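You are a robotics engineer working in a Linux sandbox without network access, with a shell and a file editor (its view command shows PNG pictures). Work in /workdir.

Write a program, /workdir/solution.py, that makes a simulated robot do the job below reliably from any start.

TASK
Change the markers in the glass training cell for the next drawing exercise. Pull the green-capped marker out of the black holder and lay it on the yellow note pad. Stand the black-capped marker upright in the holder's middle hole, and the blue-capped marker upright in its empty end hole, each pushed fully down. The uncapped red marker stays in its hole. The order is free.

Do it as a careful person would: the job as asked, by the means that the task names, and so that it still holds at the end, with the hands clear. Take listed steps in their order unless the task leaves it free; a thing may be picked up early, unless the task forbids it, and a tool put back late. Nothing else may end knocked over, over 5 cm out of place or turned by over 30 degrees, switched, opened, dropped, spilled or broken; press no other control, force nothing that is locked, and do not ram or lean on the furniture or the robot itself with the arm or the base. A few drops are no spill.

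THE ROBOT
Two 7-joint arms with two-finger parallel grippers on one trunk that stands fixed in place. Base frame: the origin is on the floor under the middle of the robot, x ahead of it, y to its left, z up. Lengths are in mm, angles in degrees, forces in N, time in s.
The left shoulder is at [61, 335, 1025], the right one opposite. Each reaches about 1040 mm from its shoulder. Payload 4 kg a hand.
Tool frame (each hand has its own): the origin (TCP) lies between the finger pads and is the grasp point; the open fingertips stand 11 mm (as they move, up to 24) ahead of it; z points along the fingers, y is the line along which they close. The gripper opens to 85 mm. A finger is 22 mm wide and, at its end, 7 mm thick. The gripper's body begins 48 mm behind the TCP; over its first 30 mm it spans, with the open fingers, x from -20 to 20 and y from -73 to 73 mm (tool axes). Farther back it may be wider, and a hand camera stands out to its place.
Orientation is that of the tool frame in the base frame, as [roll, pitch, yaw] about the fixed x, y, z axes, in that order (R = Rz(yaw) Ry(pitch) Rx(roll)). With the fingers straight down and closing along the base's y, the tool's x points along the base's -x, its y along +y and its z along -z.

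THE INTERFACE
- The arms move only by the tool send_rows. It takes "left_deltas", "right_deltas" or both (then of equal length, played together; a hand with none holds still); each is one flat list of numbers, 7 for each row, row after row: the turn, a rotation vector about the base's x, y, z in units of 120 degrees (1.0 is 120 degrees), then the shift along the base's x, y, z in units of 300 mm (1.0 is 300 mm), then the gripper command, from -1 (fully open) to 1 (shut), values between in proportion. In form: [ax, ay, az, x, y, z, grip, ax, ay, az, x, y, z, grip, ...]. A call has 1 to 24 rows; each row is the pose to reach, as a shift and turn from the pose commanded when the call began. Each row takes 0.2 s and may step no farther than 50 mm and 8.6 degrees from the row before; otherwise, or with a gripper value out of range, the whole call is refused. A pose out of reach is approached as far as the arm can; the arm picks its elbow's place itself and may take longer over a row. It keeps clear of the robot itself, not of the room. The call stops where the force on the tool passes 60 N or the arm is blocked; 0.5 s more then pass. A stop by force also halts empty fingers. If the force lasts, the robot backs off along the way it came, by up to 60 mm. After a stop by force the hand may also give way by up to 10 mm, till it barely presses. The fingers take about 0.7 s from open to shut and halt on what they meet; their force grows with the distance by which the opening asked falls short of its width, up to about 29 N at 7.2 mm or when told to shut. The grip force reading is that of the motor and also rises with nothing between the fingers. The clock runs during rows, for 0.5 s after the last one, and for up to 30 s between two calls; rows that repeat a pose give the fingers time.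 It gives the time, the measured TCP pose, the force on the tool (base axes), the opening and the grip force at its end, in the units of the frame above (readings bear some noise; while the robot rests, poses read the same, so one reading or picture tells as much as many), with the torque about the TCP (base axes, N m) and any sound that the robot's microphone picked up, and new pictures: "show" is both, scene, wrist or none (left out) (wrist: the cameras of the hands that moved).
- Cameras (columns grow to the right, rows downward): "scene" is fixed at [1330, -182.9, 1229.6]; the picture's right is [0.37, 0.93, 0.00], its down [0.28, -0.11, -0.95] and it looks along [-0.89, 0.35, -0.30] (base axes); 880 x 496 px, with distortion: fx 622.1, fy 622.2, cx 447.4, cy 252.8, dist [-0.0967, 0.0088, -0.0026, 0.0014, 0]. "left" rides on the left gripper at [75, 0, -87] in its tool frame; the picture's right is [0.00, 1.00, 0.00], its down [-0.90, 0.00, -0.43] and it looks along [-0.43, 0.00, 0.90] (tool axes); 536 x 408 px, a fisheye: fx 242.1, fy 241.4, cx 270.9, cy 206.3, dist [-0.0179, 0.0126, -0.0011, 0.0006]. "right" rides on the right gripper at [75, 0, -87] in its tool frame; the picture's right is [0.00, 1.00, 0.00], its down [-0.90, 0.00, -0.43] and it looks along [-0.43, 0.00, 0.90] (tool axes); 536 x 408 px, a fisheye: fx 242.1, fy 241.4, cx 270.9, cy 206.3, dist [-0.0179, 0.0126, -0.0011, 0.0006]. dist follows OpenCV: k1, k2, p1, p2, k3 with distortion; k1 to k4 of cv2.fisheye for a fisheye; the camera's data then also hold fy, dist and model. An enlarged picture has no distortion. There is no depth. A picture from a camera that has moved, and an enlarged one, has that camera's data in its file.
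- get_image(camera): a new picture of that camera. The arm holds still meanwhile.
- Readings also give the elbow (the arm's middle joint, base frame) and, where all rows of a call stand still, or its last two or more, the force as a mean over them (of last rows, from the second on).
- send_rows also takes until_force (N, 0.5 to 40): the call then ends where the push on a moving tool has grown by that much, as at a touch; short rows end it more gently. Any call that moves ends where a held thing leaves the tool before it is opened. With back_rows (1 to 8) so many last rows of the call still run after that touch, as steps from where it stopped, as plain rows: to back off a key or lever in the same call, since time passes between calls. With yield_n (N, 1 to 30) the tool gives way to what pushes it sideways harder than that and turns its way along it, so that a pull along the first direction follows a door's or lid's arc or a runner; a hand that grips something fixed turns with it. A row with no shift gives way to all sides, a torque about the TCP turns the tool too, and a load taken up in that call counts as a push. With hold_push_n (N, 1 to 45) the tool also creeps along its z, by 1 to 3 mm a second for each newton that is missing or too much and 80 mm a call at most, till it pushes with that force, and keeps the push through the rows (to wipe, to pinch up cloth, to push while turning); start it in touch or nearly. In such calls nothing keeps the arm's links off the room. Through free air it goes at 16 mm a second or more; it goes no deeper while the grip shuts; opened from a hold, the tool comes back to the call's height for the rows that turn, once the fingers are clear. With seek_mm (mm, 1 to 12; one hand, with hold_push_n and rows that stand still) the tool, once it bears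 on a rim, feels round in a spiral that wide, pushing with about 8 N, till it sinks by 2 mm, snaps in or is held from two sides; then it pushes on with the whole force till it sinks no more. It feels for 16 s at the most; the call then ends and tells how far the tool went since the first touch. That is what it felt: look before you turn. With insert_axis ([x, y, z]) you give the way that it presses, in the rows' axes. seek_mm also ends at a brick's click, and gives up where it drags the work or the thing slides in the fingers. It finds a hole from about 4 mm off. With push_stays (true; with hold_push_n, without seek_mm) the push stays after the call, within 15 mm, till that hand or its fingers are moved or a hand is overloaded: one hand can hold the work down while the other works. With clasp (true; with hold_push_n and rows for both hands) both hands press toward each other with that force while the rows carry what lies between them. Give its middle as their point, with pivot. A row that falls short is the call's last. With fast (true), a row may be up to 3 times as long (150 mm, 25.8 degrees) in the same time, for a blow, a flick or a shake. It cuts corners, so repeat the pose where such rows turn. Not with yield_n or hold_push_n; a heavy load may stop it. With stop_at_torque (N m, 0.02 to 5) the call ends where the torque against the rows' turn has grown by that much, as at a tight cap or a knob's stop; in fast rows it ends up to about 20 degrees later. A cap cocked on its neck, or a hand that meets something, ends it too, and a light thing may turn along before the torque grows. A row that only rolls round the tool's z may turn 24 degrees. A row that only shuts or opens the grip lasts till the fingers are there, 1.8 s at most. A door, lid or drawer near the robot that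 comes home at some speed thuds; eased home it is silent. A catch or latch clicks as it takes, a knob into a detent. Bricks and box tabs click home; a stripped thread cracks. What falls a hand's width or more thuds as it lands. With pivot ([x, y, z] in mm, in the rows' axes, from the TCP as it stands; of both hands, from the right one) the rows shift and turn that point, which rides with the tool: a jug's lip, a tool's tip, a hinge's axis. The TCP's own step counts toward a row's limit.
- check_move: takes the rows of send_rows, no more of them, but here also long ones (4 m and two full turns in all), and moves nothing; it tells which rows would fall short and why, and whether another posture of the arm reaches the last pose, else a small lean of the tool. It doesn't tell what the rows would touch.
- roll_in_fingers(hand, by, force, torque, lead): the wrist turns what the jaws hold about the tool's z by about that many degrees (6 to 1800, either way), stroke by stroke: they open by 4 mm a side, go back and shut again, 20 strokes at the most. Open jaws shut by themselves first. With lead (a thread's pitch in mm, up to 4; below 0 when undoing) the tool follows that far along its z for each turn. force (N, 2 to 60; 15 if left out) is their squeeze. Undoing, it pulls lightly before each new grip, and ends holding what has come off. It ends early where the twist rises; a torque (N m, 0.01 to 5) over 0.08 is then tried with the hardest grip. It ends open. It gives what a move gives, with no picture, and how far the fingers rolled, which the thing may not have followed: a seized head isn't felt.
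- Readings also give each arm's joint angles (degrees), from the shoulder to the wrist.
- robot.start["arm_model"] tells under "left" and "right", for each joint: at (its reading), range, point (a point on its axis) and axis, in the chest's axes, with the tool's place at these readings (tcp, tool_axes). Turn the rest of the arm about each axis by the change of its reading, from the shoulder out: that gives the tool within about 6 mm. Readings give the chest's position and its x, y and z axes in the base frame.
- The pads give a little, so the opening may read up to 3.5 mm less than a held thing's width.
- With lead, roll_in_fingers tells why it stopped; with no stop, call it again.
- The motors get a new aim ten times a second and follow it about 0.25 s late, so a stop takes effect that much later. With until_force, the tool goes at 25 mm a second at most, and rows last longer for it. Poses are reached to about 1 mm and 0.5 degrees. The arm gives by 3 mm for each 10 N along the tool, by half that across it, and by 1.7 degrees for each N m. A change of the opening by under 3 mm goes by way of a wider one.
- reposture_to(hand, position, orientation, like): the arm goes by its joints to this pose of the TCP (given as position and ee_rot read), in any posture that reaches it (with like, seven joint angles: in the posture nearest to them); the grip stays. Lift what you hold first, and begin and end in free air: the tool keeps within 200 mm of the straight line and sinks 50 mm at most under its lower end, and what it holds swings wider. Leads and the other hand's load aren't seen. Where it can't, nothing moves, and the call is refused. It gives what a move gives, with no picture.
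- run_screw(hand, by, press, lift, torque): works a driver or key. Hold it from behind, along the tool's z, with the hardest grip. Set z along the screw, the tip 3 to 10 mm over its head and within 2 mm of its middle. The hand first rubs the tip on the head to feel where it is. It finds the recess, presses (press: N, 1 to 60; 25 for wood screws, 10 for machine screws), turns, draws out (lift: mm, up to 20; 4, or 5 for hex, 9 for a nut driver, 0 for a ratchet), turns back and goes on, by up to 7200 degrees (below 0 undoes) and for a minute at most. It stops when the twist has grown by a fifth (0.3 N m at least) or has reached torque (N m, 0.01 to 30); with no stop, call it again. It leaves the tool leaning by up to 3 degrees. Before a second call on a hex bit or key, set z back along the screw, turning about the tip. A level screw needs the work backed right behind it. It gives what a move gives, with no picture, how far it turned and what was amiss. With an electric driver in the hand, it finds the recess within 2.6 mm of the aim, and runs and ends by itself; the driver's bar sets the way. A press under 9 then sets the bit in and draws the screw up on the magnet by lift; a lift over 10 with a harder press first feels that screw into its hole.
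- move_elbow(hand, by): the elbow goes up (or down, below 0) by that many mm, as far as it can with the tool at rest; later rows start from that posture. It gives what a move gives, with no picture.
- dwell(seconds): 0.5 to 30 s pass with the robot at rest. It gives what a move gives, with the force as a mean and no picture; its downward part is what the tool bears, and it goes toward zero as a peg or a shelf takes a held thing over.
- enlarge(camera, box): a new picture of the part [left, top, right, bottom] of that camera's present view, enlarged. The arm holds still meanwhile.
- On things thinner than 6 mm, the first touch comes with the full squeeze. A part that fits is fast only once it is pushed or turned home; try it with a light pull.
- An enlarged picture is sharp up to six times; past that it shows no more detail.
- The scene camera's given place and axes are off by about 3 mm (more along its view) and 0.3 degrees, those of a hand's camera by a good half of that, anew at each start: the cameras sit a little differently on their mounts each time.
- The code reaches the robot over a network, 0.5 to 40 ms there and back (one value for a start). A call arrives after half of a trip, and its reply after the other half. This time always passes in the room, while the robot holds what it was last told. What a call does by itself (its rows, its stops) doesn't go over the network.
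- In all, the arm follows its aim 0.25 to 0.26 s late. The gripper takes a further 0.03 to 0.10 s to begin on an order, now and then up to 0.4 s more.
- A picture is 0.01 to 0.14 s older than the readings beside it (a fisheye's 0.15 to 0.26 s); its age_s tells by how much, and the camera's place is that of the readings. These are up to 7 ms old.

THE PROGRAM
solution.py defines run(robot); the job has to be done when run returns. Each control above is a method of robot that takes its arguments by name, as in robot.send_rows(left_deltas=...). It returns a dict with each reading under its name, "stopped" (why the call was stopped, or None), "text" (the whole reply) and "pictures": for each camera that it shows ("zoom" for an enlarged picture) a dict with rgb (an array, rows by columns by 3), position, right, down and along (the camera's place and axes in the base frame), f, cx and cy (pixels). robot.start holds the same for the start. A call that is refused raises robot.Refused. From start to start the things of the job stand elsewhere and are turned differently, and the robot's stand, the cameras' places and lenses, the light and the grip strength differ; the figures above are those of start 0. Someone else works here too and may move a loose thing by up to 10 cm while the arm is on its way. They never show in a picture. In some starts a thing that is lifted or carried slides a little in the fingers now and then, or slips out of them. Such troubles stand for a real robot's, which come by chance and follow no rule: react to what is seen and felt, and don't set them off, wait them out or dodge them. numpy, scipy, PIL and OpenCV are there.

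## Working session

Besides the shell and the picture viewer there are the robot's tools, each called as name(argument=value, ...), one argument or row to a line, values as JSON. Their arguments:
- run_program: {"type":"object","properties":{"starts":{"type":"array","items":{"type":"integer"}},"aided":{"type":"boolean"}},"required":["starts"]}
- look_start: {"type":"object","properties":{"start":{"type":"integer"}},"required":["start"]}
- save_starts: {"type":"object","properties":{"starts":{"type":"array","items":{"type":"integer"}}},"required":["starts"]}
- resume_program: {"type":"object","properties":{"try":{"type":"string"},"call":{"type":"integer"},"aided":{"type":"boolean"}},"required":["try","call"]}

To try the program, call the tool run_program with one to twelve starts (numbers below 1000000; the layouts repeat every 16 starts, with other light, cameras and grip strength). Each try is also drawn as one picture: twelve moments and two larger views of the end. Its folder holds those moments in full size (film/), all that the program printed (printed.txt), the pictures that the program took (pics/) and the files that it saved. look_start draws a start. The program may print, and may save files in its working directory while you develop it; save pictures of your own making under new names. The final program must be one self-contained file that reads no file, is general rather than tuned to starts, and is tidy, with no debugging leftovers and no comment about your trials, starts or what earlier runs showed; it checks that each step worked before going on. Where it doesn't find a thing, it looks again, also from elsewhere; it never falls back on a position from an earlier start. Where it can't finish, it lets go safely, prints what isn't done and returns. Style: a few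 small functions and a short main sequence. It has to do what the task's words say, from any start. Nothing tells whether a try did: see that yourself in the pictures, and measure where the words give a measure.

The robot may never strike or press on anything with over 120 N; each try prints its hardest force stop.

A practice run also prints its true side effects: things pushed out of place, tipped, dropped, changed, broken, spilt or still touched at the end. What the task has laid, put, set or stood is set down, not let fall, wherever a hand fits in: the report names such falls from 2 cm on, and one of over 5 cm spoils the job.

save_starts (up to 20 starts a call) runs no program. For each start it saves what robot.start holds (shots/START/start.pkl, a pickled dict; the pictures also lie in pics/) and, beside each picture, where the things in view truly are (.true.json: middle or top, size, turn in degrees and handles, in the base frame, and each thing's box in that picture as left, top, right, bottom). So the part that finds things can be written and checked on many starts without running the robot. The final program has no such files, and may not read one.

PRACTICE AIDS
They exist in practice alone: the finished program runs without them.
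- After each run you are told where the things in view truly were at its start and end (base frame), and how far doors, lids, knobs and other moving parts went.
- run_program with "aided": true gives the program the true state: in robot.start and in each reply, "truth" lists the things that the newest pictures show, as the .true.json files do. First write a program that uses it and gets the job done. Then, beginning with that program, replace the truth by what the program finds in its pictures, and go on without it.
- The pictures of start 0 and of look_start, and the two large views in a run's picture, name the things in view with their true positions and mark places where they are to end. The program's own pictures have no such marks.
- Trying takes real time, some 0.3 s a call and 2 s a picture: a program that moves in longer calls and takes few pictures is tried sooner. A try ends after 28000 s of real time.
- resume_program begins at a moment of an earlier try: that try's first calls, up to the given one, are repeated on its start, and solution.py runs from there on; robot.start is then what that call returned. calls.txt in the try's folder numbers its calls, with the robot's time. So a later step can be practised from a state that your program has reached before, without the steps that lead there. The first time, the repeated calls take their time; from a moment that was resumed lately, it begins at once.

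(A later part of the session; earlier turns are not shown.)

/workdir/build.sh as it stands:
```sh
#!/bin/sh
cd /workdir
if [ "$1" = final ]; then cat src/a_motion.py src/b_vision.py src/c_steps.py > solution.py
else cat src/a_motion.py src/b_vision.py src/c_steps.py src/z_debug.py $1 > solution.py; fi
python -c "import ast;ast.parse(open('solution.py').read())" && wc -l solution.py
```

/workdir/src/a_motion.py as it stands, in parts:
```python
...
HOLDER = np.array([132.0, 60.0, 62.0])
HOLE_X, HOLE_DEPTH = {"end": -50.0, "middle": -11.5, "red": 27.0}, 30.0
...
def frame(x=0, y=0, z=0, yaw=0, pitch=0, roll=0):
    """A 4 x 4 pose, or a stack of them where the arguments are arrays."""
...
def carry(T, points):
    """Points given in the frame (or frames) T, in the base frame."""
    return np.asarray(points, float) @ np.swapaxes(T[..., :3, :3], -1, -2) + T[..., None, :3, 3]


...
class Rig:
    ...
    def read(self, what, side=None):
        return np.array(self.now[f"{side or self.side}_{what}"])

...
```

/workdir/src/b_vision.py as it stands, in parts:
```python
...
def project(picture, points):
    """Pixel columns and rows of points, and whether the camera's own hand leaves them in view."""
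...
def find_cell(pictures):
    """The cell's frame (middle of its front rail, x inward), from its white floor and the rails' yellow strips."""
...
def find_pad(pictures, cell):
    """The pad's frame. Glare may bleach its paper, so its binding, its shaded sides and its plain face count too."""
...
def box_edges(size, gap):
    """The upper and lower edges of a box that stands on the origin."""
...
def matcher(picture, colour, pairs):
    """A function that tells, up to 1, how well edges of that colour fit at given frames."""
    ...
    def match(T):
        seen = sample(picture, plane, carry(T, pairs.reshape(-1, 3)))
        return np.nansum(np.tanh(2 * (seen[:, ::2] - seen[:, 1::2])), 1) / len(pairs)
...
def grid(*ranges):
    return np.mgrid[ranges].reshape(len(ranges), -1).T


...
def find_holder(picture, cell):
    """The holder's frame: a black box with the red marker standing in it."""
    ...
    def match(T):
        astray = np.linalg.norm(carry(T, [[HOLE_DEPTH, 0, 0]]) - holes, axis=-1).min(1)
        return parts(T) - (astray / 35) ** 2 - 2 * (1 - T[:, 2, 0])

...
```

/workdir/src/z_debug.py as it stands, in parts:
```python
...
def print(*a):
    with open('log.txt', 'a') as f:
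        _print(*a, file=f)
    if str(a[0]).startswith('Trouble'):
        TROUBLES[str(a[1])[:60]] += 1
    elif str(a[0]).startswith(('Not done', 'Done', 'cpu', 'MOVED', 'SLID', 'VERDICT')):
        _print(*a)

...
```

```bash
cd /workdir && grep -n -e DROP -e TAKE -e STROKE -e 'lying green' -e 'by_holder' runs/032_start243/log.txt | cut -c1-170 | head -40; for s in 240 246 249 251 253; do echo == $s; grep -e DROP -e TAKE -e STROKE -e 'by_holder' runs/032_start$s/log.txt | cut -c1-60 | tr '\n' ';'; echo; done
```

```text
20:TAKE green 20 @72
32:DROP at [711.  285.5 999.4]
48:     lying green score 0.59 None  
55:     lying green score 0.45 None  
60:     lying green score 0.70 [743.3 225.2 850.8 783.7 359.2 850.8] ERR [ -1.    0.1   0.2  29.5   9.2 -62.3] 
69:     by_holder green score 0.75 [744.2 227.7 850.1 756.9 351.9 913.3] ERR [-0.1  2.5 -0.4  2.6  1.9  0.3] 
70:TAKE green 40 @8
98:     lying green score 0.84 [728.4 307.3 850.8 655.4 187.8 850.8] ERR [ 3.1  2.3  0.9  0.7  3.7 -1.6] 
101:TAKE green 20 @72
107:     lying green score 0.90 [728.7 304.  850.8 655.9 184.4 850.8] ERR [ 3.4 -1.   0.9  1.2  0.3 -1.6] 
116:DROP at [670.1  31.  969.6]
132:     lying green score 0.78 [737.8  46.7 857.2 603.8   6.2 857.2] ERR [-0.5  1.  -0.6 -0.3  0.2 -3.1] 
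135:TAKE green 20 @72
142:     lying green score 0.90 [739.8  44.4 857.2 605.4   5.1 857.2] ERR [ 1.5 -1.3 -0.6  1.3 -0.9 -3.1] 
164:     lying green score 0.68 [735.8  48.3 850.8 601.4   9.2 850.8] ERR [-2.4 -3.4 -7.1 -2.6 -2.8 -9.6] 
172:TAKE black 20 @72
186:DROP at [680.8 338.  968.1]
201:     lying green score 0.78 [737.4  52.6 857.2 603.3  12.2 857.2] ERR [-0.9  0.9 -0.6 -0.7  0.2 -3.1] 
204:TAKE black 40 @72
218:DROP at [708.7 319.3 973. ]
232:     lying green score 0.78 [737.2  52.4 857.2 603.1  12.3 857.2] ERR [-1.1  0.7 -0.6 -1.   0.3 -3.1] 
251:     by_holder black score 0.83 [694.4 389.7 850.8 768.8 271.1 850.8] ERR [-0.4  2.2  0.9  1.5  3.4 -1.6] 
252:TAKE black -15 @132
264:DROP at [763.3 279.3 961.8]
278:     lying green score 0.78 [737.2  51.9 857.2 603.1  11.8 857.2] ERR [-1.   0.2 -0.6 -1.  -0.2 -3.1] 
281:TAKE black 0 @72
294:DROP at [698.5 311.5 977.1]
308:     lying green score 0.68 [736.   47.9 850.8 601.5   9.1 850.8] ERR [-2.3 -3.8 -7.1 -2.6 -2.9 -9.6] 
316:TAKE black 0 @25
346:     lying green score 0.78 [737.3  52.4 857.2 603.2  12.2 857.2] ERR [-1.   0.6 -0.6 -0.9  0.2 -3.1] 
349:TAKE black 20 @72
386:     lying green score 0.67 [736.1  49.2 850.8 602.    9.1 850.8] ERR [-2.2 -2.5 -7.1 -2.1 -2.9 -9.6] 
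394:TAKE blue -15 @72
420:     lying green score 0.68 [735.6  48.8 850.8 601.4   8.9 850.8] ERR [-2.7 -3.  -7.1 -2.7 -3.1 -9.6] 
428:TAKE blue 10 @72
461:     lying green score 0.68 [735.4  49.2 850.8 601.4   8.7 850.8] ERR [-2.9 -2.6 -7.1 -2.7 -3.2 -9.6] 
== 240
TAKE green 20 @72;DROP at [ 718.2  190.9 1000.7];STROKE tip [120.   -1.5] shift [-84.3  31.5] axis [ 54.7   3;     by_holder green score 0.79 [695.3 250.3 850.8 823.2 193;STROKE tip [90.  -1.5] shift [-82.2  36.7] axis [ 33.8  12.3;     by_holder green score 0.78 [628.2 279.2 850.8 758.8 228;TAKE green 0 @48;DROP at [662.5 221.8 960.4];TAKE green -15 @72;DROP at [677.9 206.9 962.3];TAKE green 0 @95;DROP at [697.6 193.4 961.6];TAKE green 0 @95;TAKE green 20 @72;TAKE black 20 @72;DROP at [649.6 229.1 976.6];TAKE black 10 @72;DROP at [654.9 238.5 961.8];TAKE black 10 @72;TAKE blue -15 @72;TAKE blue 20 @72;
== 246
TAKE green 20 @72;DROP at [ 723.6  268.4 1008.8];TAKE green 20 @72;DROP at [668.3 -48.5 977.9];TAKE green 20 @72;TAKE black 20 @72;DROP at [672.1 249.5 963. ];TAKE black 30 @72;DROP at [700.4 224.6 974.9];TAKE black 0 @115;DROP at [683.2 178.  960.5];TAKE black 20 @72;DROP at [700.6 212.2 962.8];TAKE black 20 @72;TAKE blue -15 @72;TAKE blue 20 @72;
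== 249
TAKE green 20 @72;DROP at [ 702.6  188.4 1000.3];TAKE green -15 @132;DROP at [805.2 185.8 962.8];TAKE green -15 @132;DROP at [797.6 176.3 962.4];TAKE green -15 @132;TAKE green 20 @72;TAKE green 20 @72;TAKE black 20 @72;     by_holder black score 0.73 [708.6 312.7 850.8 695.4 173;TAKE black 20 @95;DROP at [700.6 215.2 962.8];     by_holder black score 0.73 [712.8 307.1 850.8 695.9 168;TAKE black 20 @72;DROP at [712.6 208.4 980.1];     by_holder black score 0.74 [682.6 266.4 850.8 789.2 175;TAKE black -15 @132;DROP at [785.6 181.  961.8];     by_holder black score 0.75 [685.  264.5 850.8 793.6 176;TAKE black -15 @132;TAKE black 20 @72;TAKE black 20 @72;TAKE blue -15 @72;TAKE blue 20 @72;
== 251
TAKE green 20 @72;TAKE black 20 @72;DROP at [670.1 251.3 962.2];TAKE black 20 @72;DROP at [709.5 188.  992.1];TAKE black -15 @95;TAKE black 20 @72;DROP at [654.7 147.4 968.3];TAKE black 20 @72;DROP at [717.3 166.2 998.2];TAKE black -30 @72;TAKE black 20 @72;TAKE blue -15 @72;DROP at [728.  127.8 962.8];TAKE blue -15 @72;DROP at [643.3 142.6 963. ];TAKE blue 10 @72;
== 253
TAKE green 20 @72;DROP at [ 731.6  297.5 1001.7];TAKE green -30 @72;TAKE green -30 @72;TAKE black 30 @72;DROP at [672.4 349.3 963.3];TAKE black 20 @72;DROP at [661.6 333.6 976.1];TAKE black 20 @72;DROP at [664.  346.2 963.6];TAKE black 20 @72;DROP at [668.8 333.  970.7];TAKE black 0 @115;TAKE black 20 @72;DROP at [677.7 321.1 968. ];TAKE black 0 @48;TAKE black 20 @72;TAKE blue -15 @72;TAKE blue -15 @72;TAKE blue 10 @72;
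```

```bash
cd /workdir && ./build.sh final && cmp solution.py old/final_032.py && echo same && grep -n -e 'open(' -e pickle -e truth -e DBG solution.py | head
```

```text
800 solution.py
same
```

run_program(
  starts=[3000,3001,3002,3003,3004,3005,3006,3007,3008,3009,3010,3011],
)

```text
start 3000: the program ran to its end; ended at 381 s after 206 calls; force stops 0; side effects: none; picture: runs/033_start3000/film.png
truly, at the start (base frame, mm): green marker middle [739.0, 281.0, 943.0], turned 180.0 degrees; note pad middle [783.0, -95.0, 848.0], turned -171.0 degrees; black marker middle [672.0, 255.0, 851.0], turned 159.0 degrees; black marker holder second hole top [778.0, 281.0, 877.0], turned -179.0 degrees; blue marker middle [766.0, 122.0, 851.0], turned -90.0 degrees; black marker holder third hole top [739.0, 281.0, 877.0], turned -179.0 degrees; cell door middle [251.0, 401.0, 1227.0], turned to 105.0 degrees (shut 0.0, open 110.0); marker cap middle [739.0, 281.0, 999.0], turned 180.0 degrees; marker cap middle [655.0, 202.0, 852.0], turned 159.0 degrees
truly, at the end (base frame, mm): green marker middle [786.0, -96.0, 857.0], turned -141.0 degrees; note pad middle [783.0, -95.0, 848.0], turned -171.0 degrees; black marker middle [785.0, 284.0, 943.0], turned -111.0 degrees; black marker holder second hole top [778.0, 281.0, 877.0], turned -179.0 degrees; blue marker middle [738.0, 282.0, 943.0], turned -6.0 degrees; black marker holder third hole top [739.0, 281.0, 877.0], turned -179.0 degrees; cell door middle [251.0, 401.0, 1227.0], turned to 105.0 degrees (shut 0.0, open 110.0); cell door handle middle [-15.0, 518.0, 1170.0], turned to 0.0 degrees (shut 0.0, open 90.0)
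truly, parts that move: cell door turns from 0 (shut) to 110 (open) degrees: 105 at the start, 105 to 105 on the way, 105 at the end; toy car wheel turns from 0 (shut) to 360 (open) degrees: 0 at the start, 0 to 0 on the way, 0 at the end; toy car wheel turns from 0 (shut) to 360 (open) degrees: 0 at the start, 0 to 0 on the way, 0 at the end; toy car wheel turns from 0 (shut) to 360 (open) degrees: 0 at the start, 0 to 0 on the way, 0 at the end; toy car wheel turns from 0 (shut) to 360 (open) degrees: 0 at the start, 0 to 0 on the way, 0 at the end; controller main switch turns from 0 (shut) to 90 (open) degrees: 90 at the start, 90 to 90 on the way, 90 at the end; cell door handle turns from 0 (shut) to 90 (open) degrees: 0 at the start, 0 to 0 on the way, 0 at the end
Trouble: the marker slipped out of the fingers
Trouble: the marker slipped out of the fingers
Trouble: the marker slipped out of the fingers
Done.

start 3001: the program ran to its end; ended at 326 s after 169 calls; force stops 0; side effects: none; picture: runs/033_start3001/film.png
truly, at the start (base frame, mm): green marker middle [739.0, 281.0, 943.0], turned 180.0 degrees; note pad middle [632.0, -90.0, 850.0], turned 103.0 degrees; black marker middle [672.0, 255.0, 851.0], turned 159.0 degrees; black marker holder second hole top [778.0, 281.0, 877.0], turned -179.0 degrees; blue marker middle [766.0, 122.0, 851.0], turned -90.0 degrees; black marker holder third hole top [739.0, 281.0, 877.0], turned -179.0 degrees; cell door middle [251.0, 401.0, 1227.0], turned to 105.0 degrees (shut 0.0, open 110.0); marker cap middle [739.0, 281.0, 999.0], turned 180.0 degrees; marker cap middle [655.0, 202.0, 852.0], turned 159.0 degrees
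truly, at the end (base frame, mm): green marker middle [640.0, -91.0, 859.0], turned -88.0 degrees; note pad middle [633.0, -91.0, 850.0], turned 103.0 degrees; black marker middle [780.0, 281.0, 943.0], turned -114.0 degrees; black marker holder second hole top [778.0, 281.0, 877.0], turned -179.0 degrees; blue marker middle [741.0, 280.0, 943.0], turned -113.0 degrees; black marker holder third hole top [740.0, 280.0, 877.0], turned -179.0 degrees; cell door middle [251.0, 401.0, 1227.0], turned to 105.0 degrees (shut 0.0, open 110.0)
truly, parts that move: cell door turns from 0 (shut) to 110 (open) degrees: 105 at the start, 105 to 105 on the way, 105 at the end; toy car wheel turns from 0 (shut) to 360 (open) degrees: 0 at the start, 0 to 0 on the way, 0 at the end; controller main switch turns from 0 (shut) to 90 (open) degrees: 90 at the start, 90 to 90 on the way, 90 at the end; toy car wheel turns from 0 (shut) to 360 (open) degrees: 0 at the start, 0 to 0 on the way, 0 at the end; toy car wheel turns from 0 (shut) to 360 (open) degrees: 0 at the start, 0 to 0 on the way, 0 at the end
Trouble: the marker slipped out of the fingers
Done.

start 3002: the program ran to its end; ended at 248 s after 123 calls; force stops 0; side effects: none; picture: runs/033_start3002/film.png
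truly, at the start (base frame, mm): green marker middle [686.0, -288.0, 943.0], turned 135.0 degrees; note pad middle [427.0, -479.0, 850.0], turned 73.0 degrees; black marker middle [621.0, -259.0, 851.0], turned 114.0 degrees; black marker holder second hole top [714.0, -315.0, 877.0], turned 136.0 degrees; blue marker middle [593.0, -420.0, 851.0], turned -135.0 degrees; black marker holder third hole top [686.0, -288.0, 877.0], turned 136.0 degrees; cell door middle [426.0, 141.0, 1227.0], turned to 105.0 degrees (shut 0.0, open 110.0); marker cap middle [634.0, -458.0, 852.0], turned -135.0 degrees; marker cap middle [686.0, -288.0, 999.0], turned 135.0 degrees; marker cap middle [571.0, -285.0, 852.0], turned 114.0 degrees; peg middle [599.0, -690.0, 863.0], turned 135.0 degrees; peg middle [563.0, -738.0, 863.0], turned 135.0 degrees; cell door handle middle [320.0, 412.0, 1170.0], turned to 0.0 degrees (shut 0.0, open 90.0)
truly, at the end (base frame, mm): green marker middle [424.0, -483.0, 859.0], turned 89.0 degrees; note pad middle [427.0, -479.0, 850.0], turned 73.0 degrees; black marker middle [715.0, -316.0, 943.0], turned -133.0 degrees; black marker holder second hole top [714.0, -315.0, 877.0], turned 136.0 degrees; blue marker middle [686.0, -287.0, 943.0], turned -111.0 degrees; black marker holder third hole top [686.0, -288.0, 877.0], turned 136.0 degrees; cell door middle [426.0, 141.0, 1227.0], turned to 105.0 degrees (shut 0.0, open 110.0); cell door handle middle [320.0, 412.0, 1170.0], turned to 0.0 degrees (shut 0.0, open 90.0)
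truly, parts that move: cell door turns from 0 (shut) to 110 (open) degrees: 105 at the start, 105 to 105 on the way, 105 at the end; cell door handle turns from 0 (shut) to 90 (open) degrees: 0 at the start, 0 to 0 on the way, 0 at the end; toy car wheel turns from 0 (shut) to 360 (open) degrees: 0 at the start, 0 to 0 on the way, 0 at the end
Done.

start 3003: the program ran to its end; ended at 320 s after 160 calls; force stops 0; side effects: none; picture: runs/033_start3003/film.png
truly, at the start (base frame, mm): green marker middle [739.0, 281.0, 943.0], turned 180.0 degrees; note pad middle [764.0, 19.0, 848.0], turned 90.0 degrees; black marker middle [672.0, 255.0, 851.0], turned 159.0 degrees; black marker holder second hole top [778.0, 281.0, 877.0], turned -179.0 degrees; blue marker middle [766.0, 122.0, 851.0], turned -90.0 degrees; black marker holder third hole top [739.0, 281.0, 877.0], turned -179.0 degrees; cell door middle [251.0, 401.0, 1227.0], turned to 105.0 degrees (shut 0.0, open 110.0); cell door handle middle [-15.0, 518.0, 1170.0], turned to 0.0 degrees (shut 0.0, open 90.0); marker cap middle [655.0, 202.0, 852.0], turned 159.0 degrees
truly, at the end (base frame, mm): green marker middle [768.0, 23.0, 857.0], turned -89.0 degrees; note pad middle [764.0, 19.0, 848.0], turned 90.0 degrees; black marker middle [779.0, 283.0, 943.0], turned -114.0 degrees; black marker holder second hole top [778.0, 281.0, 877.0], turned -179.0 degrees; blue marker middle [741.0, 282.0, 943.0], turned -113.0 degrees; black marker holder third hole top [739.0, 281.0, 877.0], turned -179.0 degrees; cell door middle [251.0, 401.0, 1227.0], turned to 105.0 degrees (shut 0.0, open 110.0); cell door handle middle [-15.0, 518.0, 1170.0], turned to 0.0 degrees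 (shut 0.0, open 90.0)
truly, parts that move: cell door turns from 0 (shut) to 110 (open) degrees: 105 at the start, 105 to 105 on the way, 105 at the end; cell door handle turns from 0 (shut) to 90 (open) degrees: 0 at the start, 0 to 0 on the way, 0 at the end; toy car wheel turns from 0 (shut) to 360 (open) degrees: 0 at the start, 0 to 0 on the way, 0 at the end; toy car wheel turns from 0 (shut) to 360 (open) degrees: 0 at the start, 0 to 0 on the way, 0 at the end; toy car wheel turns from 0 (shut) to 360 (open) degrees: 0 at the start, 0 to 0 on the way, 0 at the end; controller main switch turns from 0 (shut) to 90 (open) degrees: 90 at the start, 90 to 90 on the way, 90 at the end
Done.

start 3004: the program ran to its end; ended at 227 s after 125 calls; force stops 0; side effects: none; picture: runs/033_start3004/film.png
truly, at the start (base frame, mm): green marker middle [689.0, 331.0, 943.0], turned 180.0 degrees; note pad middle [627.0, 8.0, 850.0], turned 142.0 degrees; black marker middle [622.0, 305.0, 851.0], turned 159.0 degrees; blue marker middle [716.0, 172.0, 851.0], turned -90.0 degrees; black marker holder third hole top [689.0, 331.0, 877.0], turned -179.0 degrees; cell door middle [201.0, 451.0, 1227.0], turned to 105.0 degrees (shut 0.0, open 110.0); marker cap middle [689.0, 331.0, 999.0], turned 180.0 degrees; marker cap middle [605.0, 252.0, 852.0], turned 159.0 degrees
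truly, at the end (base frame, mm): green marker middle [626.0, -1.0, 859.0], turned 172.0 degrees; note pad middle [627.0, 8.0, 850.0], turned 142.0 degrees; black marker middle [728.0, 332.0, 943.0], turned -114.0 degrees; black marker holder second hole top [728.0, 332.0, 877.0], turned -179.0 degrees; blue marker middle [752.0, 204.0, 851.0], turned -67.0 degrees; black marker holder third hole top [689.0, 331.0, 877.0], turned -179.0 degrees; cell door middle [201.0, 451.0, 1227.0], turned to 105.0 degrees (shut 0.0, open 110.0)
truly, parts that move: cell door turns from 0 (shut) to 110 (open) degrees: 105 at the start, 105 to 105 on the way, 105 at the end; toy car wheel turns from 0 (shut) to 360 (open) degrees: 0 at the start, 0 to 0 on the way, 0 at the end; toy car wheel turns from 0 (shut) to 360 (open) degrees: 0 at the start, 0 to 0 on the way, 0 at the end; toy car wheel turns from 0 (shut) to 360 (open) degrees: 0 at the start, 0 to 0 on the way, 0 at the end
Trouble: the marker slipped out of the fingers
Not done: the green and the black and the blue marker.

start 3005: the program ran to its end; ended at 281 s after 140 calls; force stops 0; side effects: none; picture: runs/033_start3005/film.png
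truly, at the start (base frame, mm): green marker middle [739.0, 381.0, 943.0], turned 180.0 degrees; note pad middle [755.0, 18.0, 848.0], turned -161.0 degrees; black marker middle [672.0, 355.0, 851.0], turned 159.0 degrees; black marker holder second hole top [778.0, 381.0, 877.0], turned -179.0 degrees; blue marker middle [766.0, 222.0, 851.0], turned -90.0 degrees; black marker holder third hole top [739.0, 381.0, 877.0], turned -179.0 degrees; cell door middle [251.0, 501.0, 1227.0], turned to 105.0 degrees (shut 0.0, open 110.0); cell door handle middle [-15.0, 618.0, 1170.0], turned to 0.0 degrees (shut 0.0, open 90.0)
truly, at the end (base frame, mm): green marker middle [757.0, 19.0, 857.0], turned -131.0 degrees; note pad middle [755.0, 18.0, 848.0], turned -161.0 degrees; black marker middle [778.0, 381.0, 943.0], turned -112.0 degrees; black marker holder second hole top [778.0, 381.0, 877.0], turned -179.0 degrees; blue marker middle [738.0, 379.0, 943.0], turned -102.0 degrees; black marker holder third hole top [739.0, 381.0, 877.0], turned -179.0 degrees; cell door middle [251.0, 501.0, 1227.0], turned to 105.0 degrees (shut 0.0, open 110.0)
truly, parts that move: cell door turns from 0 (shut) to 110 (open) degrees: 105 at the start, 105 to 105 on the way, 105 at the end; cell door handle turns from 0 (shut) to 90 (open) degrees: 0 at the start, 0 to 0 on the way, 0 at the end; toy car wheel turns from 0 (shut) to 360 (open) degrees: 0 at the start, 0 to 0 on the way, 0 at the end; toy car wheel turns from 0 (shut) to 360 (open) degrees: 0 at the start, 0 to 0 on the way, 0 at the end; toy car wheel turns from 0 (shut) to 360 (open) degrees: 0 at the start, 0 to 0 on the way, 0 at the end; toy car wheel turns from 0 (shut) to 360 (open) degrees: 0 at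 the start, 0 to 0 on the way, 0 at the end
Done.

start 3006: the program ran to its end; ended at 232 s after 118 calls; force stops 0; side effects: none; picture: runs/033_start3006/film.png
truly, at the start (base frame, mm): green marker middle [689.0, 331.0, 943.0], turned 180.0 degrees; note pad middle [683.0, -69.0, 848.0], turned 43.0 degrees; black marker middle [622.0, 305.0, 851.0], turned 159.0 degrees; black marker holder second hole top [728.0, 332.0, 877.0], turned -179.0 degrees; blue marker middle [716.0, 172.0, 851.0], turned -90.0 degrees; black marker holder third hole top [689.0, 331.0, 877.0], turned -179.0 degrees; cell door middle [201.0, 451.0, 1227.0], turned to 105.0 degrees (shut 0.0, open 110.0); marker cap middle [605.0, 252.0, 852.0], turned 159.0 degrees; marker cap middle [689.0, 331.0, 999.0], turned 180.0 degrees
truly, at the end (base frame, mm): green marker middle [686.0, -70.0, 857.0], turned -136.0 degrees; note pad middle [684.0, -69.0, 848.0], turned 44.0 degrees; black marker middle [728.0, 331.0, 943.0], turned -113.0 degrees; black marker holder second hole top [728.0, 332.0, 877.0], turned -179.0 degrees; blue marker middle [690.0, 331.0, 943.0], turned -98.0 degrees; black marker holder third hole top [689.0, 331.0, 877.0], turned -179.0 degrees; cell door middle [201.0, 451.0, 1227.0], turned to 105.0 degrees (shut 0.0, open 110.0)
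truly, parts that move: cell door turns from 0 (shut) to 110 (open) degrees: 105 at the start, 105 to 105 on the way, 105 at the end; toy car wheel turns from 0 (shut) to 360 (open) degrees: 0 at the start, 0 to 0 on the way, 0 at the end; toy car wheel turns from 0 (shut) to 360 (open) degrees: 0 at the start, 0 to 0 on the way, 0 at the end; toy car wheel turns from 0 (shut) to 360 (open) degrees: 0 at the start, 0 to 0 on the way, 0 at the end; toy car wheel turns from 0 (shut) to 360 (open) degrees: 0 at the start, 0 to 0 on the way, 0 at the end
Done.

start 3007: the program ran to its end; ended at 322 s after 166 calls; force stops 0; side effects: none; picture: runs/033_start3007/film.png
truly, at the start (base frame, mm): green marker middle [689.0, 281.0, 943.0], turned -180.0 degrees; note pad middle [601.0, -66.0, 850.0], turned -111.0 degrees; black marker middle [622.0, 256.0, 851.0], turned 159.0 degrees; black marker holder second hole top [728.0, 282.0, 877.0], turned -179.0 degrees; blue marker middle [716.0, 122.0, 851.0], turned -90.0 degrees; black marker holder third hole top [689.0, 281.0, 877.0], turned -179.0 degrees; cell door middle [201.0, 401.0, 1227.0], turned to 105.0 degrees (shut 0.0, open 110.0); marker cap middle [605.0, 202.0, 852.0], turned 159.0 degrees; marker cap middle [689.0, 281.0, 999.0], turned -180.0 degrees
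truly, at the end (base frame, mm): green marker middle [608.0, -66.0, 859.0], turned -134.0 degrees; note pad middle [600.0, -67.0, 850.0], turned -111.0 degrees; black marker middle [729.0, 282.0, 943.0], turned -115.0 degrees; black marker holder second hole top [728.0, 282.0, 877.0], turned -179.0 degrees; blue marker middle [690.0, 281.0, 943.0], turned -104.0 degrees; black marker holder third hole top [689.0, 281.0, 877.0], turned -179.0 degrees; cell door middle [201.0, 401.0, 1227.0], turned to 105.0 degrees (shut 0.0, open 110.0); cell door handle middle [-65.0, 518.0, 1170.0], turned to 0.0 degrees (shut 0.0, open 90.0)
truly, parts that move: cell door turns from 0 (shut) to 110 (open) degrees: 105 at the start, 105 to 105 on the way, 105 at the end; toy car wheel turns from 0 (shut) to 360 (open) degrees: 0 at the start, 0 to 0 on the way, 0 at the end; toy car wheel turns from 0 (shut) to 360 (open) degrees: 0 at the start, 0 to 0 on the way, 0 at the end; toy car wheel turns from 0 (shut) to 360 (open) degrees: 0 at the start, 0 to 0 on the way, 0 at the end; controller main switch turns from 0 (shut) to 90 (open) degrees: 90 at the start, 90 to 90 on the way, 90 at the end; cell door handle turns from 0 (shut) to 90 (open) degrees: 0 at the start, 0 to 0 on the way, 0 at the end
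Trouble: the marker slipped out of the fingers
Done.

start 3008: the program ran to its end; ended at 443 s after 236 calls; force stops 0; side effects: none; picture: runs/033_start3008/film.png
truly, at the start (base frame, mm): green marker middle [739.0, 281.0, 943.0], turned 180.0 degrees; note pad middle [695.0, -80.0, 850.0], turned 108.0 degrees; black marker middle [672.0, 255.0, 851.0], turned 159.0 degrees; black marker holder second hole top [778.0, 281.0, 877.0], turned -179.0 degrees; blue marker middle [766.0, 122.0, 851.0], turned -90.0 degrees; black marker holder third hole top [739.0, 281.0, 877.0], turned -179.0 degrees; cell door middle [251.0, 401.0, 1227.0], turned to 105.0 degrees (shut 0.0, open 110.0); marker cap middle [655.0, 202.0, 852.0], turned 159.0 degrees
truly, at the end (base frame, mm): green marker middle [703.0, -78.0, 859.0], turned -97.0 degrees; note pad middle [695.0, -80.0, 850.0], turned 108.0 degrees; black marker middle [778.0, 280.0, 943.0], turned -114.0 degrees; black marker holder second hole top [778.0, 281.0, 877.0], turned -179.0 degrees; blue marker middle [739.0, 281.0, 943.0], turned -55.0 degrees; black marker holder third hole top [739.0, 281.0, 877.0], turned -179.0 degrees; cell door middle [251.0, 401.0, 1227.0], turned to 105.0 degrees (shut 0.0, open 110.0); cell door handle middle [-15.0, 518.0, 1170.0], turned to 0.0 degrees (shut 0.0, open 90.0)
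truly, parts that move: cell door turns from 0 (shut) to 110 (open) degrees: 105 at the start, 105 to 105 on the way, 105 at the end; toy car wheel turns from 0 (shut) to 360 (open) degrees: 0 at the start, 0 to 0 on the way, 0 at the end; toy car wheel turns from 0 (shut) to 360 (open) degrees: 0 at the start, 0 to 0 on the way, 0 at the end; toy car wheel turns from 0 (shut) to 360 (open) degrees: 0 at the start, 0 to 0 on the way, 0 at the end; controller main switch turns from 0 (shut) to 90 (open) degrees: 90 at the start, 90 to 90 on the way, 90 at the end; cell door handle turns from 0 (shut) to 90 (open) degrees: 0 at the start, 0 to 0 on the way, 0 at the end
Trouble: the marker slipped out of the fingers
Trouble: the marker slipped out of the fingers
Done.

start 3009: the program ran to its end; ended at 221 s after 111 calls; force stops 0; side effects: none; picture: runs/033_start3009/film.png
truly, at the start (base frame, mm): green marker middle [689.0, 331.0, 943.0], turned 180.0 degrees; note pad middle [637.0, -30.0, 850.0], turned 137.0 degrees; black marker middle [622.0, 305.0, 851.0], turned 159.0 degrees; black marker holder second hole top [728.0, 332.0, 877.0], turned -179.0 degrees; blue marker middle [716.0, 172.0, 851.0], turned -90.0 degrees; black marker holder third hole top [689.0, 331.0, 877.0], turned -179.0 degrees; cell door middle [201.0, 451.0, 1227.0], turned to 105.0 degrees (shut 0.0, open 110.0); marker cap middle [689.0, 331.0, 999.0], turned 180.0 degrees; marker cap middle [605.0, 252.0, 852.0], turned 159.0 degrees; marker cap middle [702.0, 376.0, 852.0], turned 89.0 degrees
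truly, at the end (base frame, mm): green marker middle [634.0, -34.0, 859.0], turned 170.0 degrees; note pad middle [637.0, -30.0, 850.0], turned 137.0 degrees; black marker middle [727.0, 332.0, 943.0], turned -113.0 degrees; black marker holder second hole top [728.0, 332.0, 877.0], turned -179.0 degrees; blue marker middle [688.0, 331.0, 943.0], turned -98.0 degrees; black marker holder third hole top [689.0, 331.0, 877.0], turned -179.0 degrees; cell door middle [201.0, 451.0, 1227.0], turned to 105.0 degrees (shut 0.0, open 110.0)
truly, parts that move: cell door turns from 0 (shut) to 110 (open) degrees: 105 at the start, 105 to 105 on the way, 105 at the end; toy car wheel turns from 0 (shut) to 360 (open) degrees: 0 at the start, 0 to 0 on the way, 0 at the end; toy car wheel turns from 0 (shut) to 360 (open) degrees: 0 at the start, 0 to 0 on the way, 0 at the end; toy car wheel turns from 0 (shut) to 360 (open) degrees: 0 at the start, 0 to 0 on the way, 0 at the end
Done.

start 3010: the program ran to its end; ended at 727 s after 410 calls; force stops 0; side effects: none; picture: runs/033_start3010/film.png
truly, at the start (base frame, mm): green marker middle [689.0, 281.0, 943.0], turned -180.0 degrees; note pad middle [709.0, -132.0, 848.0], turned 129.0 degrees; black marker middle [622.0, 256.0, 851.0], turned 159.0 degrees; black marker holder second hole top [728.0, 282.0, 877.0], turned -179.0 degrees; blue marker middle [716.0, 122.0, 851.0], turned -90.0 degrees; black marker holder third hole top [689.0, 281.0, 877.0], turned -179.0 degrees; cell door middle [201.0, 401.0, 1227.0], turned to 105.0 degrees (shut 0.0, open 110.0); marker cap middle [689.0, 281.0, 999.0], turned -180.0 degrees
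truly, at the end (base frame, mm): green marker middle [710.0, -127.0, 857.0], turned 95.0 degrees; note pad middle [709.0, -132.0, 848.0], turned 129.0 degrees; black marker middle [722.0, 283.0, 943.0], turned -107.0 degrees; black marker holder second hole top [715.0, 276.0, 877.0], turned -176.0 degrees; blue marker middle [677.0, 272.0, 943.0], turned -139.0 degrees; black marker holder third hole top [677.0, 273.0, 877.0], turned -176.0 degrees; cell door middle [201.0, 401.0, 1227.0], turned to 105.0 degrees (shut 0.0, open 110.0); cell door handle middle [-65.0, 518.0, 1170.0], turned to 0.0 degrees (shut 0.0, open 90.0)
truly, parts that move: cell door turns from 0 (shut) to 110 (open) degrees: 105 at the start, 105 to 105 on the way, 105 at the end; toy car wheel turns from 0 (shut) to 360 (open) degrees: 0 at the start, 0 to 0 on the way, 0 at the end; toy car wheel turns from 0 (shut) to 360 (open) degrees: 0 at the start, 0 to 0 on the way, 0 at the end; toy car wheel turns from 0 (shut) to 360 (open) degrees: 0 at the start, 0 to 0 on the way, 0 at the end; controller main switch turns from 0 (shut) to 90 (open) degrees: 90 at the start, 90 to 90 on the way, 90 at the end; cell door handle turns from 0 (shut) to 90 (open) degrees: 0 at the start, 0 to 0 on the way, 0 at the end
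Trouble: the marker slipped out of the fingers
Trouble: the marker slipped out of the fingers
Trouble: the marker slipped out of the fingers
Trouble: the marker does not go fully down in the end hole
Trouble: the marker slipped out of the fingers
Trouble: the marker slipped out of the fingers
Done.

start 3011: the program ran to its end; ended at 695 s after 361 calls; force stops 0; side effects: none; picture: runs/033_start3011/film.png
truly, at the start (base frame, mm): green marker middle [739.0, 381.0, 943.0], turned -180.0 degrees; note pad middle [667.0, 35.0, 850.0], turned 76.0 degrees; black marker middle [672.0, 356.0, 851.0], turned 159.0 degrees; black marker holder second hole top [778.0, 382.0, 877.0], turned -179.0 degrees; blue marker middle [766.0, 222.0, 851.0], turned -90.0 degrees; black marker holder third hole top [739.0, 381.0, 877.0], turned -179.0 degrees; cell door middle [251.0, 501.0, 1227.0], turned to 105.0 degrees (shut 0.0, open 110.0); cell door handle middle [-15.0, 618.0, 1170.0], turned to 0.0 degrees (shut 0.0, open 90.0)
truly, at the end (base frame, mm): green marker middle [668.0, 37.0, 859.0], turned -134.0 degrees; note pad middle [667.0, 35.0, 850.0], turned 75.0 degrees; black marker middle [778.0, 389.0, 943.0], turned 158.0 degrees; black marker holder second hole top [778.0, 382.0, 877.0], turned -179.0 degrees; blue marker middle [740.0, 381.0, 943.0], turned 139.0 degrees; black marker holder third hole top [739.0, 381.0, 877.0], turned -179.0 degrees; cell door middle [251.0, 501.0, 1227.0], turned to 105.0 degrees (shut 0.0, open 110.0)
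truly, parts that move: cell door turns from 0 (shut) to 110 (open) degrees: 105 at the start, 105 to 105 on the way, 105 at the end; cell door handle turns from 0 (shut) to 90 (open) degrees: 0 at the start, 0 to 0 on the way, 0 at the end; toy car wheel turns from 0 (shut) to 360 (open) degrees: 0 at the start, 0 to 0 on the way, 0 at the end; toy car wheel turns from 0 (shut) to 360 (open) degrees: 0 at the start, 0 to 0 on the way, 0 at the end; toy car wheel turns from 0 (shut) to 360 (open) degrees: 0 at the start, 0 to 0 on the way, 0 at the end; toy car wheel turns from 0 (shut) to 360 (open) degrees: 0 at the start, 0 to 0 on the way, 0 at the end
Trouble: the marker slipped out of the fingers
Trouble: the marker slipped out of the fingers
Trouble: the marker slipped out of the fingers
Trouble: the marker slipped out of the fingers
Trouble: the marker slipped out of the fingers
Trouble: the marker slipped out of the fingers
Trouble: the marker slipped out of the fingers
Done.
```

View /workdir/runs/033_start3004/film.png

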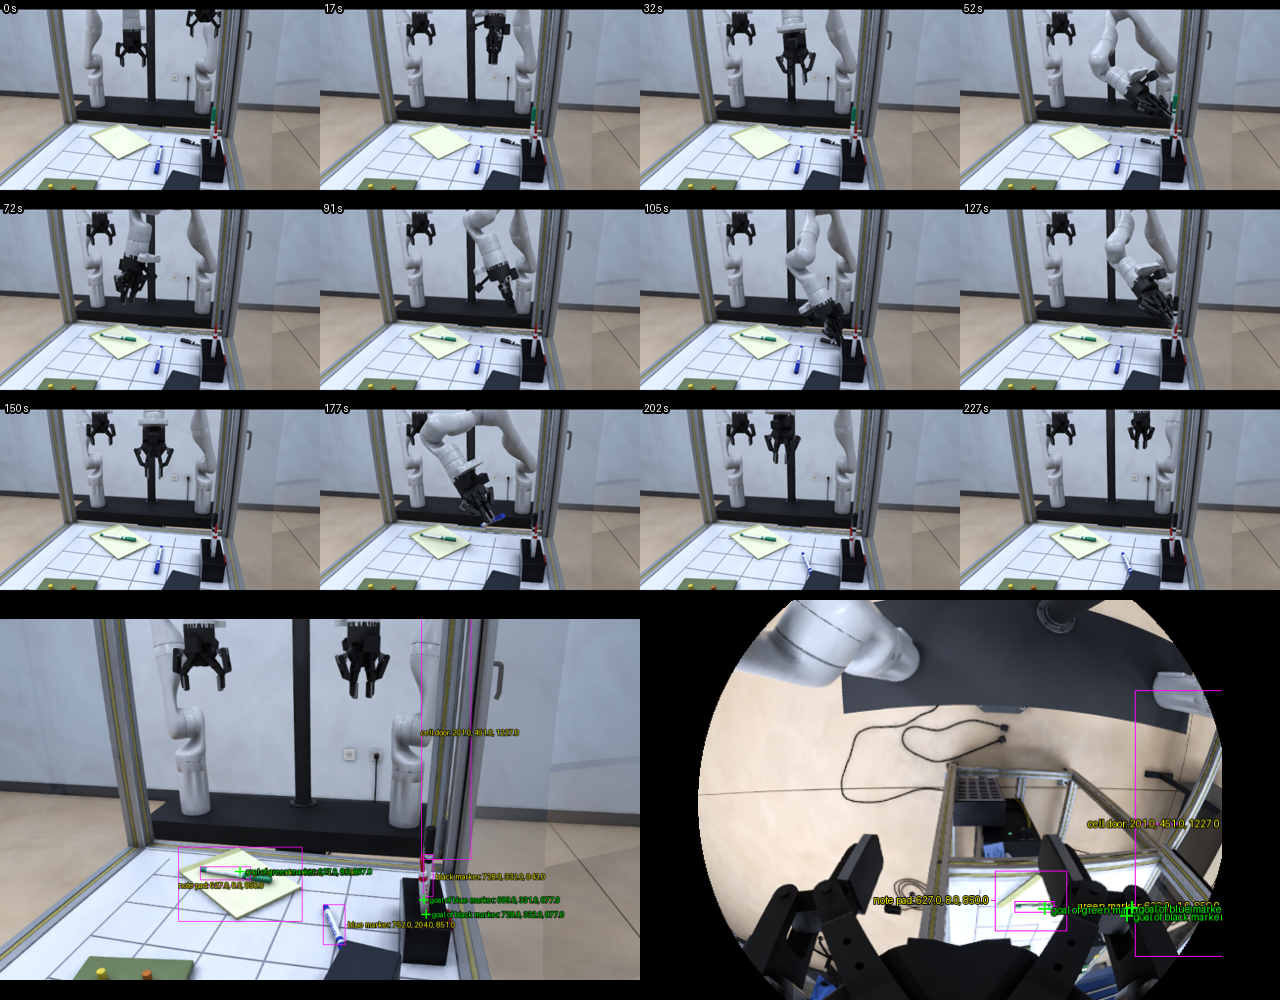

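```bash
cd /workdir && ls runs/033_start3004/pics | grep png | tail -12; tail -45 runs/033_start3004/calls.txt | cut -c1-150
```

```text
053_left.png
062_left.png
080_left.png
094_scene.png
096_left.png
102_left.png
122_scene.png
124_left.png
129_left.png
135_left.png
140_left.png
146_left.png
81 160.6 s get_image
82 162.6 s send_rows
83 167.1 s send_rows
84 167.8 s send_rows
85 169.6 s send_rows
86 171.5 s send_rows
87 173.8 s reposture_to
88 175.6 s reposture_to
89 177.4 s reposture_to
90 179.3 s reposture_to
91 181.1 s send_rows
92 183.6 s send_rows
93 184.9 s send_rows
94 186.8 s reposture_to
95 188.5 s reposture_to
96 190.2 s reposture_to
97 191.3 s dwell
98 191.3 s get_image
99 192.4 s dwell
100 192.4 s get_image
101 196.7 s reposture_to
102 197.6 s reposture_to
103 198.6 s reposture_to
104 199.6 s dwell
105 199.6 s get_image
106 202.4 s reposture_to
107 203.4 s reposture_to
108 204.6 s reposture_to
109 205.6 s dwell
110 205.6 s get_image
111 208.6 s reposture_to
112 209.7 s reposture_to
113 210.7 s reposture_to
114 211.8 s dwell
115 211.8 s get_image
116 213.1 s reposture_to
117 214.0 s reposture_to
118 215.0 s reposture_to
119 216.0 s dwell
120 216.0 s get_image
121 218.7 s reposture_to
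122 220.8 s reposture_to
123 222.9 s reposture_to
124 225.0 s reposture_to
125 227.1 s reposture_to
```

```bash
cd /workdir && cat runs/033_start3004/pics/124_left.json | head -c 700; echo; ls runs/033_start3004/pics | grep png | head -20; cat > e33.py <<'E'
import json, sys, glob, numpy as np, cv2
from PIL import Image
import importlib.util
src = open('src/a_motion.py').read() + open('src/b_vision.py').read() + open('src/c_steps.py').read()
exec(src)
np.set_printoptions(precision=1, suppress=True, linewidth=200)
def load(path):
    d = json.load(open(path[:-4] + '.json'))
    d = d.get('camera', d) if isinstance(d.get('camera'), dict) else d
    p = {k: (np.array(v) if isinstance(v, list) else v) for k, v in d.items()}
    p['rgb'] = np.array(Image.open(path).convert('RGB'))
    if 'f' not in p: p['f'] = p['fx']
    return p
E
python - <<'E'
exec(open('/workdir/e33.py').read())
d='runs/033_start3004/pics/'
print({k:v for k,v in load(d+'124_left.png').items() if k!='rgb'})
E
```

```text
{"position": [631.0, 141.0, 1198.0], "right": [0.1506, -0.9886, -0.0007], "down": [-0.9716, -0.1482, 0.1844], "along": [-0.1824, -0.0271, -0.9828], "f": 242.1, "cx": 270.9, "cy": 206.3, "fy": 241.4, "dist": [-0.0179, 0.0126, -0.0011, 0.0006], "model": "fisheye", "age_s": 0.198}
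000_left.png
000_right.png
000_scene.png
017_scene.png
019_left.png
028_left.png
051_scene.png
053_left.png
062_left.png
080_left.png
094_scene.png
096_left.png
102_left.png
122_scene.png
124_left.png
129_left.png
135_left.png
140_left.png
146_left.png
{'position': array([ 631.,  141., 1198.]), 'right': array([ 0.2, -1. , -0. ]), 'down': array([-1. , -0.1,  0.2]), 'along': array([-0.2, -0. , -1. ]), 'f': 242.1, 'cx': 270.9, 'cy': 206.3, 'fy': 241.4, 'dist': array([-0.,  0., -0.,  0.]), 'model': 'fisheye', 'age_s': 0.198}
```

```bash
cd /workdir && cat > e34.py <<'E'
exec(open('/workdir/e33.py').read())
d='runs/033_start3004/pics/'
cell = find_cell([load(d+f'000_{n}.png') for n in ('scene','left','right')])
print('cell', cell[:3,3], np.degrees(np.arctan2(cell[1,0],cell[0,0])))
_fit = fit
def fit(match, place, seeds, spread, least):
    T = _fit(match, place, seeds, spread, -9)
    fit.score = 0 if T is None else match(T[None])[0]
    return T
pics=[load(d+'122_scene.png')]
for n in ('019','053','096','124','129','135','140','146'):
    p = load(d+n+'_left.png')
    H = find_holder(p, cell)
    out = f"{n} holder {fit.score:.2f} {None if H is None else H[:3,3]}"
    if n>='124':
        pics.append(p)
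        P = find_pad(pics, cell)
        out += f" pad {None if P is None else P[:3,3]}"
    print(out)
ims=[np.array(Image.open(d+n+'_left.png').convert('RGB')) for n in ('096','124','129','135','140','146')]
Image.fromarray(np.vstack([np.hstack(ims[:3]),np.hstack(ims[3:])])).save('v3004.png')
E
python e34.py
```

```text
cell [520.  75. 845.] -1.5000000000000002
019 holder 0.94 [739.6 328.2 845. ]
053 holder 0.99 [739.2 328.2 845. ]
096 holder 0.94 [739.1 328.1 845. ]
124 holder 0.54 [773.7 341.2 845. ] pad [626.2   3.2 851.5]
129 holder 0.53 [775.8 341.7 845. ] pad [626.2   6.2 851.5]
135 holder 0.65 [734.8 329.6 845. ] pad [626.2   6.2 851.5]
140 holder 0.64 [775.4 341.2 845. ] pad [626.2   6.2 851.5]
146 holder 0.56 [798.2 302.7 845. ] pad [626.2   6.2 851.5]
```

View /workdir/v3004.png

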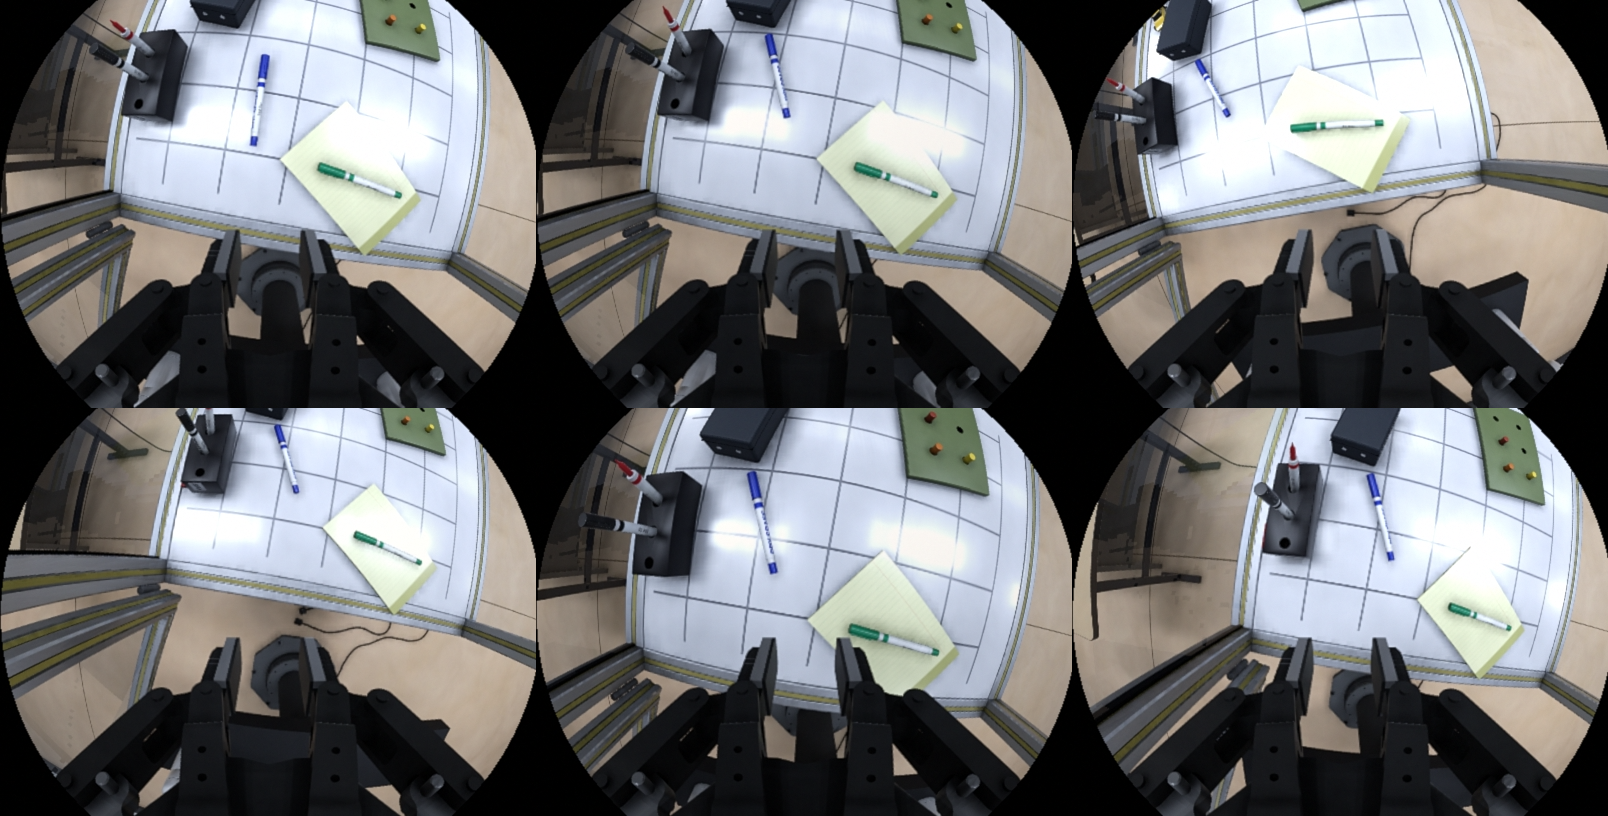

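```bash
cd /workdir && cat > e35.py <<'E'
exec(open('/workdir/e33.py').read())
d='runs/033_start3004/pics/'
cell = find_cell([load(d+f'000_{n}.png') for n in ('scene','left','right')])
H = find_holder(load(d+'096_left.png'), cell)
crops=[]
for n in ('019','053','096','124','129','135','140','146'):
    p = load(d+n+'_left.png')
    body = matcher(p, "dark", box_edges(HOLDER, 2))
    red = matcher(p, "red", np.array([[[HOLE_X["red"], 0, z], [HOLE_X["red"] + x, y, z]] for z in (123, 140, 148) for x, y in ((10, 0), (-10, 0), (0, 10), (0, -10))]))
    G = H @ frame(*grid(np.s_[-5:6], np.s_[-5:6], np.s_[0:1], np.s_[-3:4]).T)
    b = body(G); T = G[b.argmax()]
    off = grid(np.s_[-20:21], np.s_[-20:21]); r = red(T @ frame(*off.T))
    print(n, f"body {b.max():.2f} red there {red(T[None])[0]:.2f} best red {r.max():.2f} at", off[r.argmax()])
    im = cv2.resize(p['rgb'], None, fx=3, fy=3, interpolation=cv2.INTER_CUBIC)
    c, w, _ = project(p, carry(T, [[27,0,z] for z in (62, 123, 140, 148, 165)]))
    for a, e in zip(c, w): cv2.circle(im, (int(3*a+1), int(3*e+1)), 3, (0,255,0), -1)
    x0, y0 = int(np.clip(3*c[0]-200, 0, 1600)), int(np.clip(3*w[0]-170, 0, 900))
    crops.append(im[y0:y0+320, x0:x0+340])
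Image.fromarray(np.vstack([np.hstack(crops[:4]),np.hstack(crops[4:])])).save('v3004.png')
E
python e35.py
```

```text
019 body 0.43 red there 0.73 best red 0.90 at [-2  1]
053 body 0.45 red there 0.60 best red 0.90 at [-2  1]
096 body 0.43 red there 0.60 best red 0.89 at [-2  1]
124 body 0.43 red there 0.03 best red 0.90 at [ 11 -10]
129 body 0.38 red there -0.02 best red 0.84 at [ 11 -14]
135 body 0.41 red there -0.01 best red 0.27 at [ -6 -15]
140 body 0.47 red there 0.01 best red 0.93 at [ 11 -12]
146 body 0.48 red there -0.13 best red 0.77 at [  9 -12]
```

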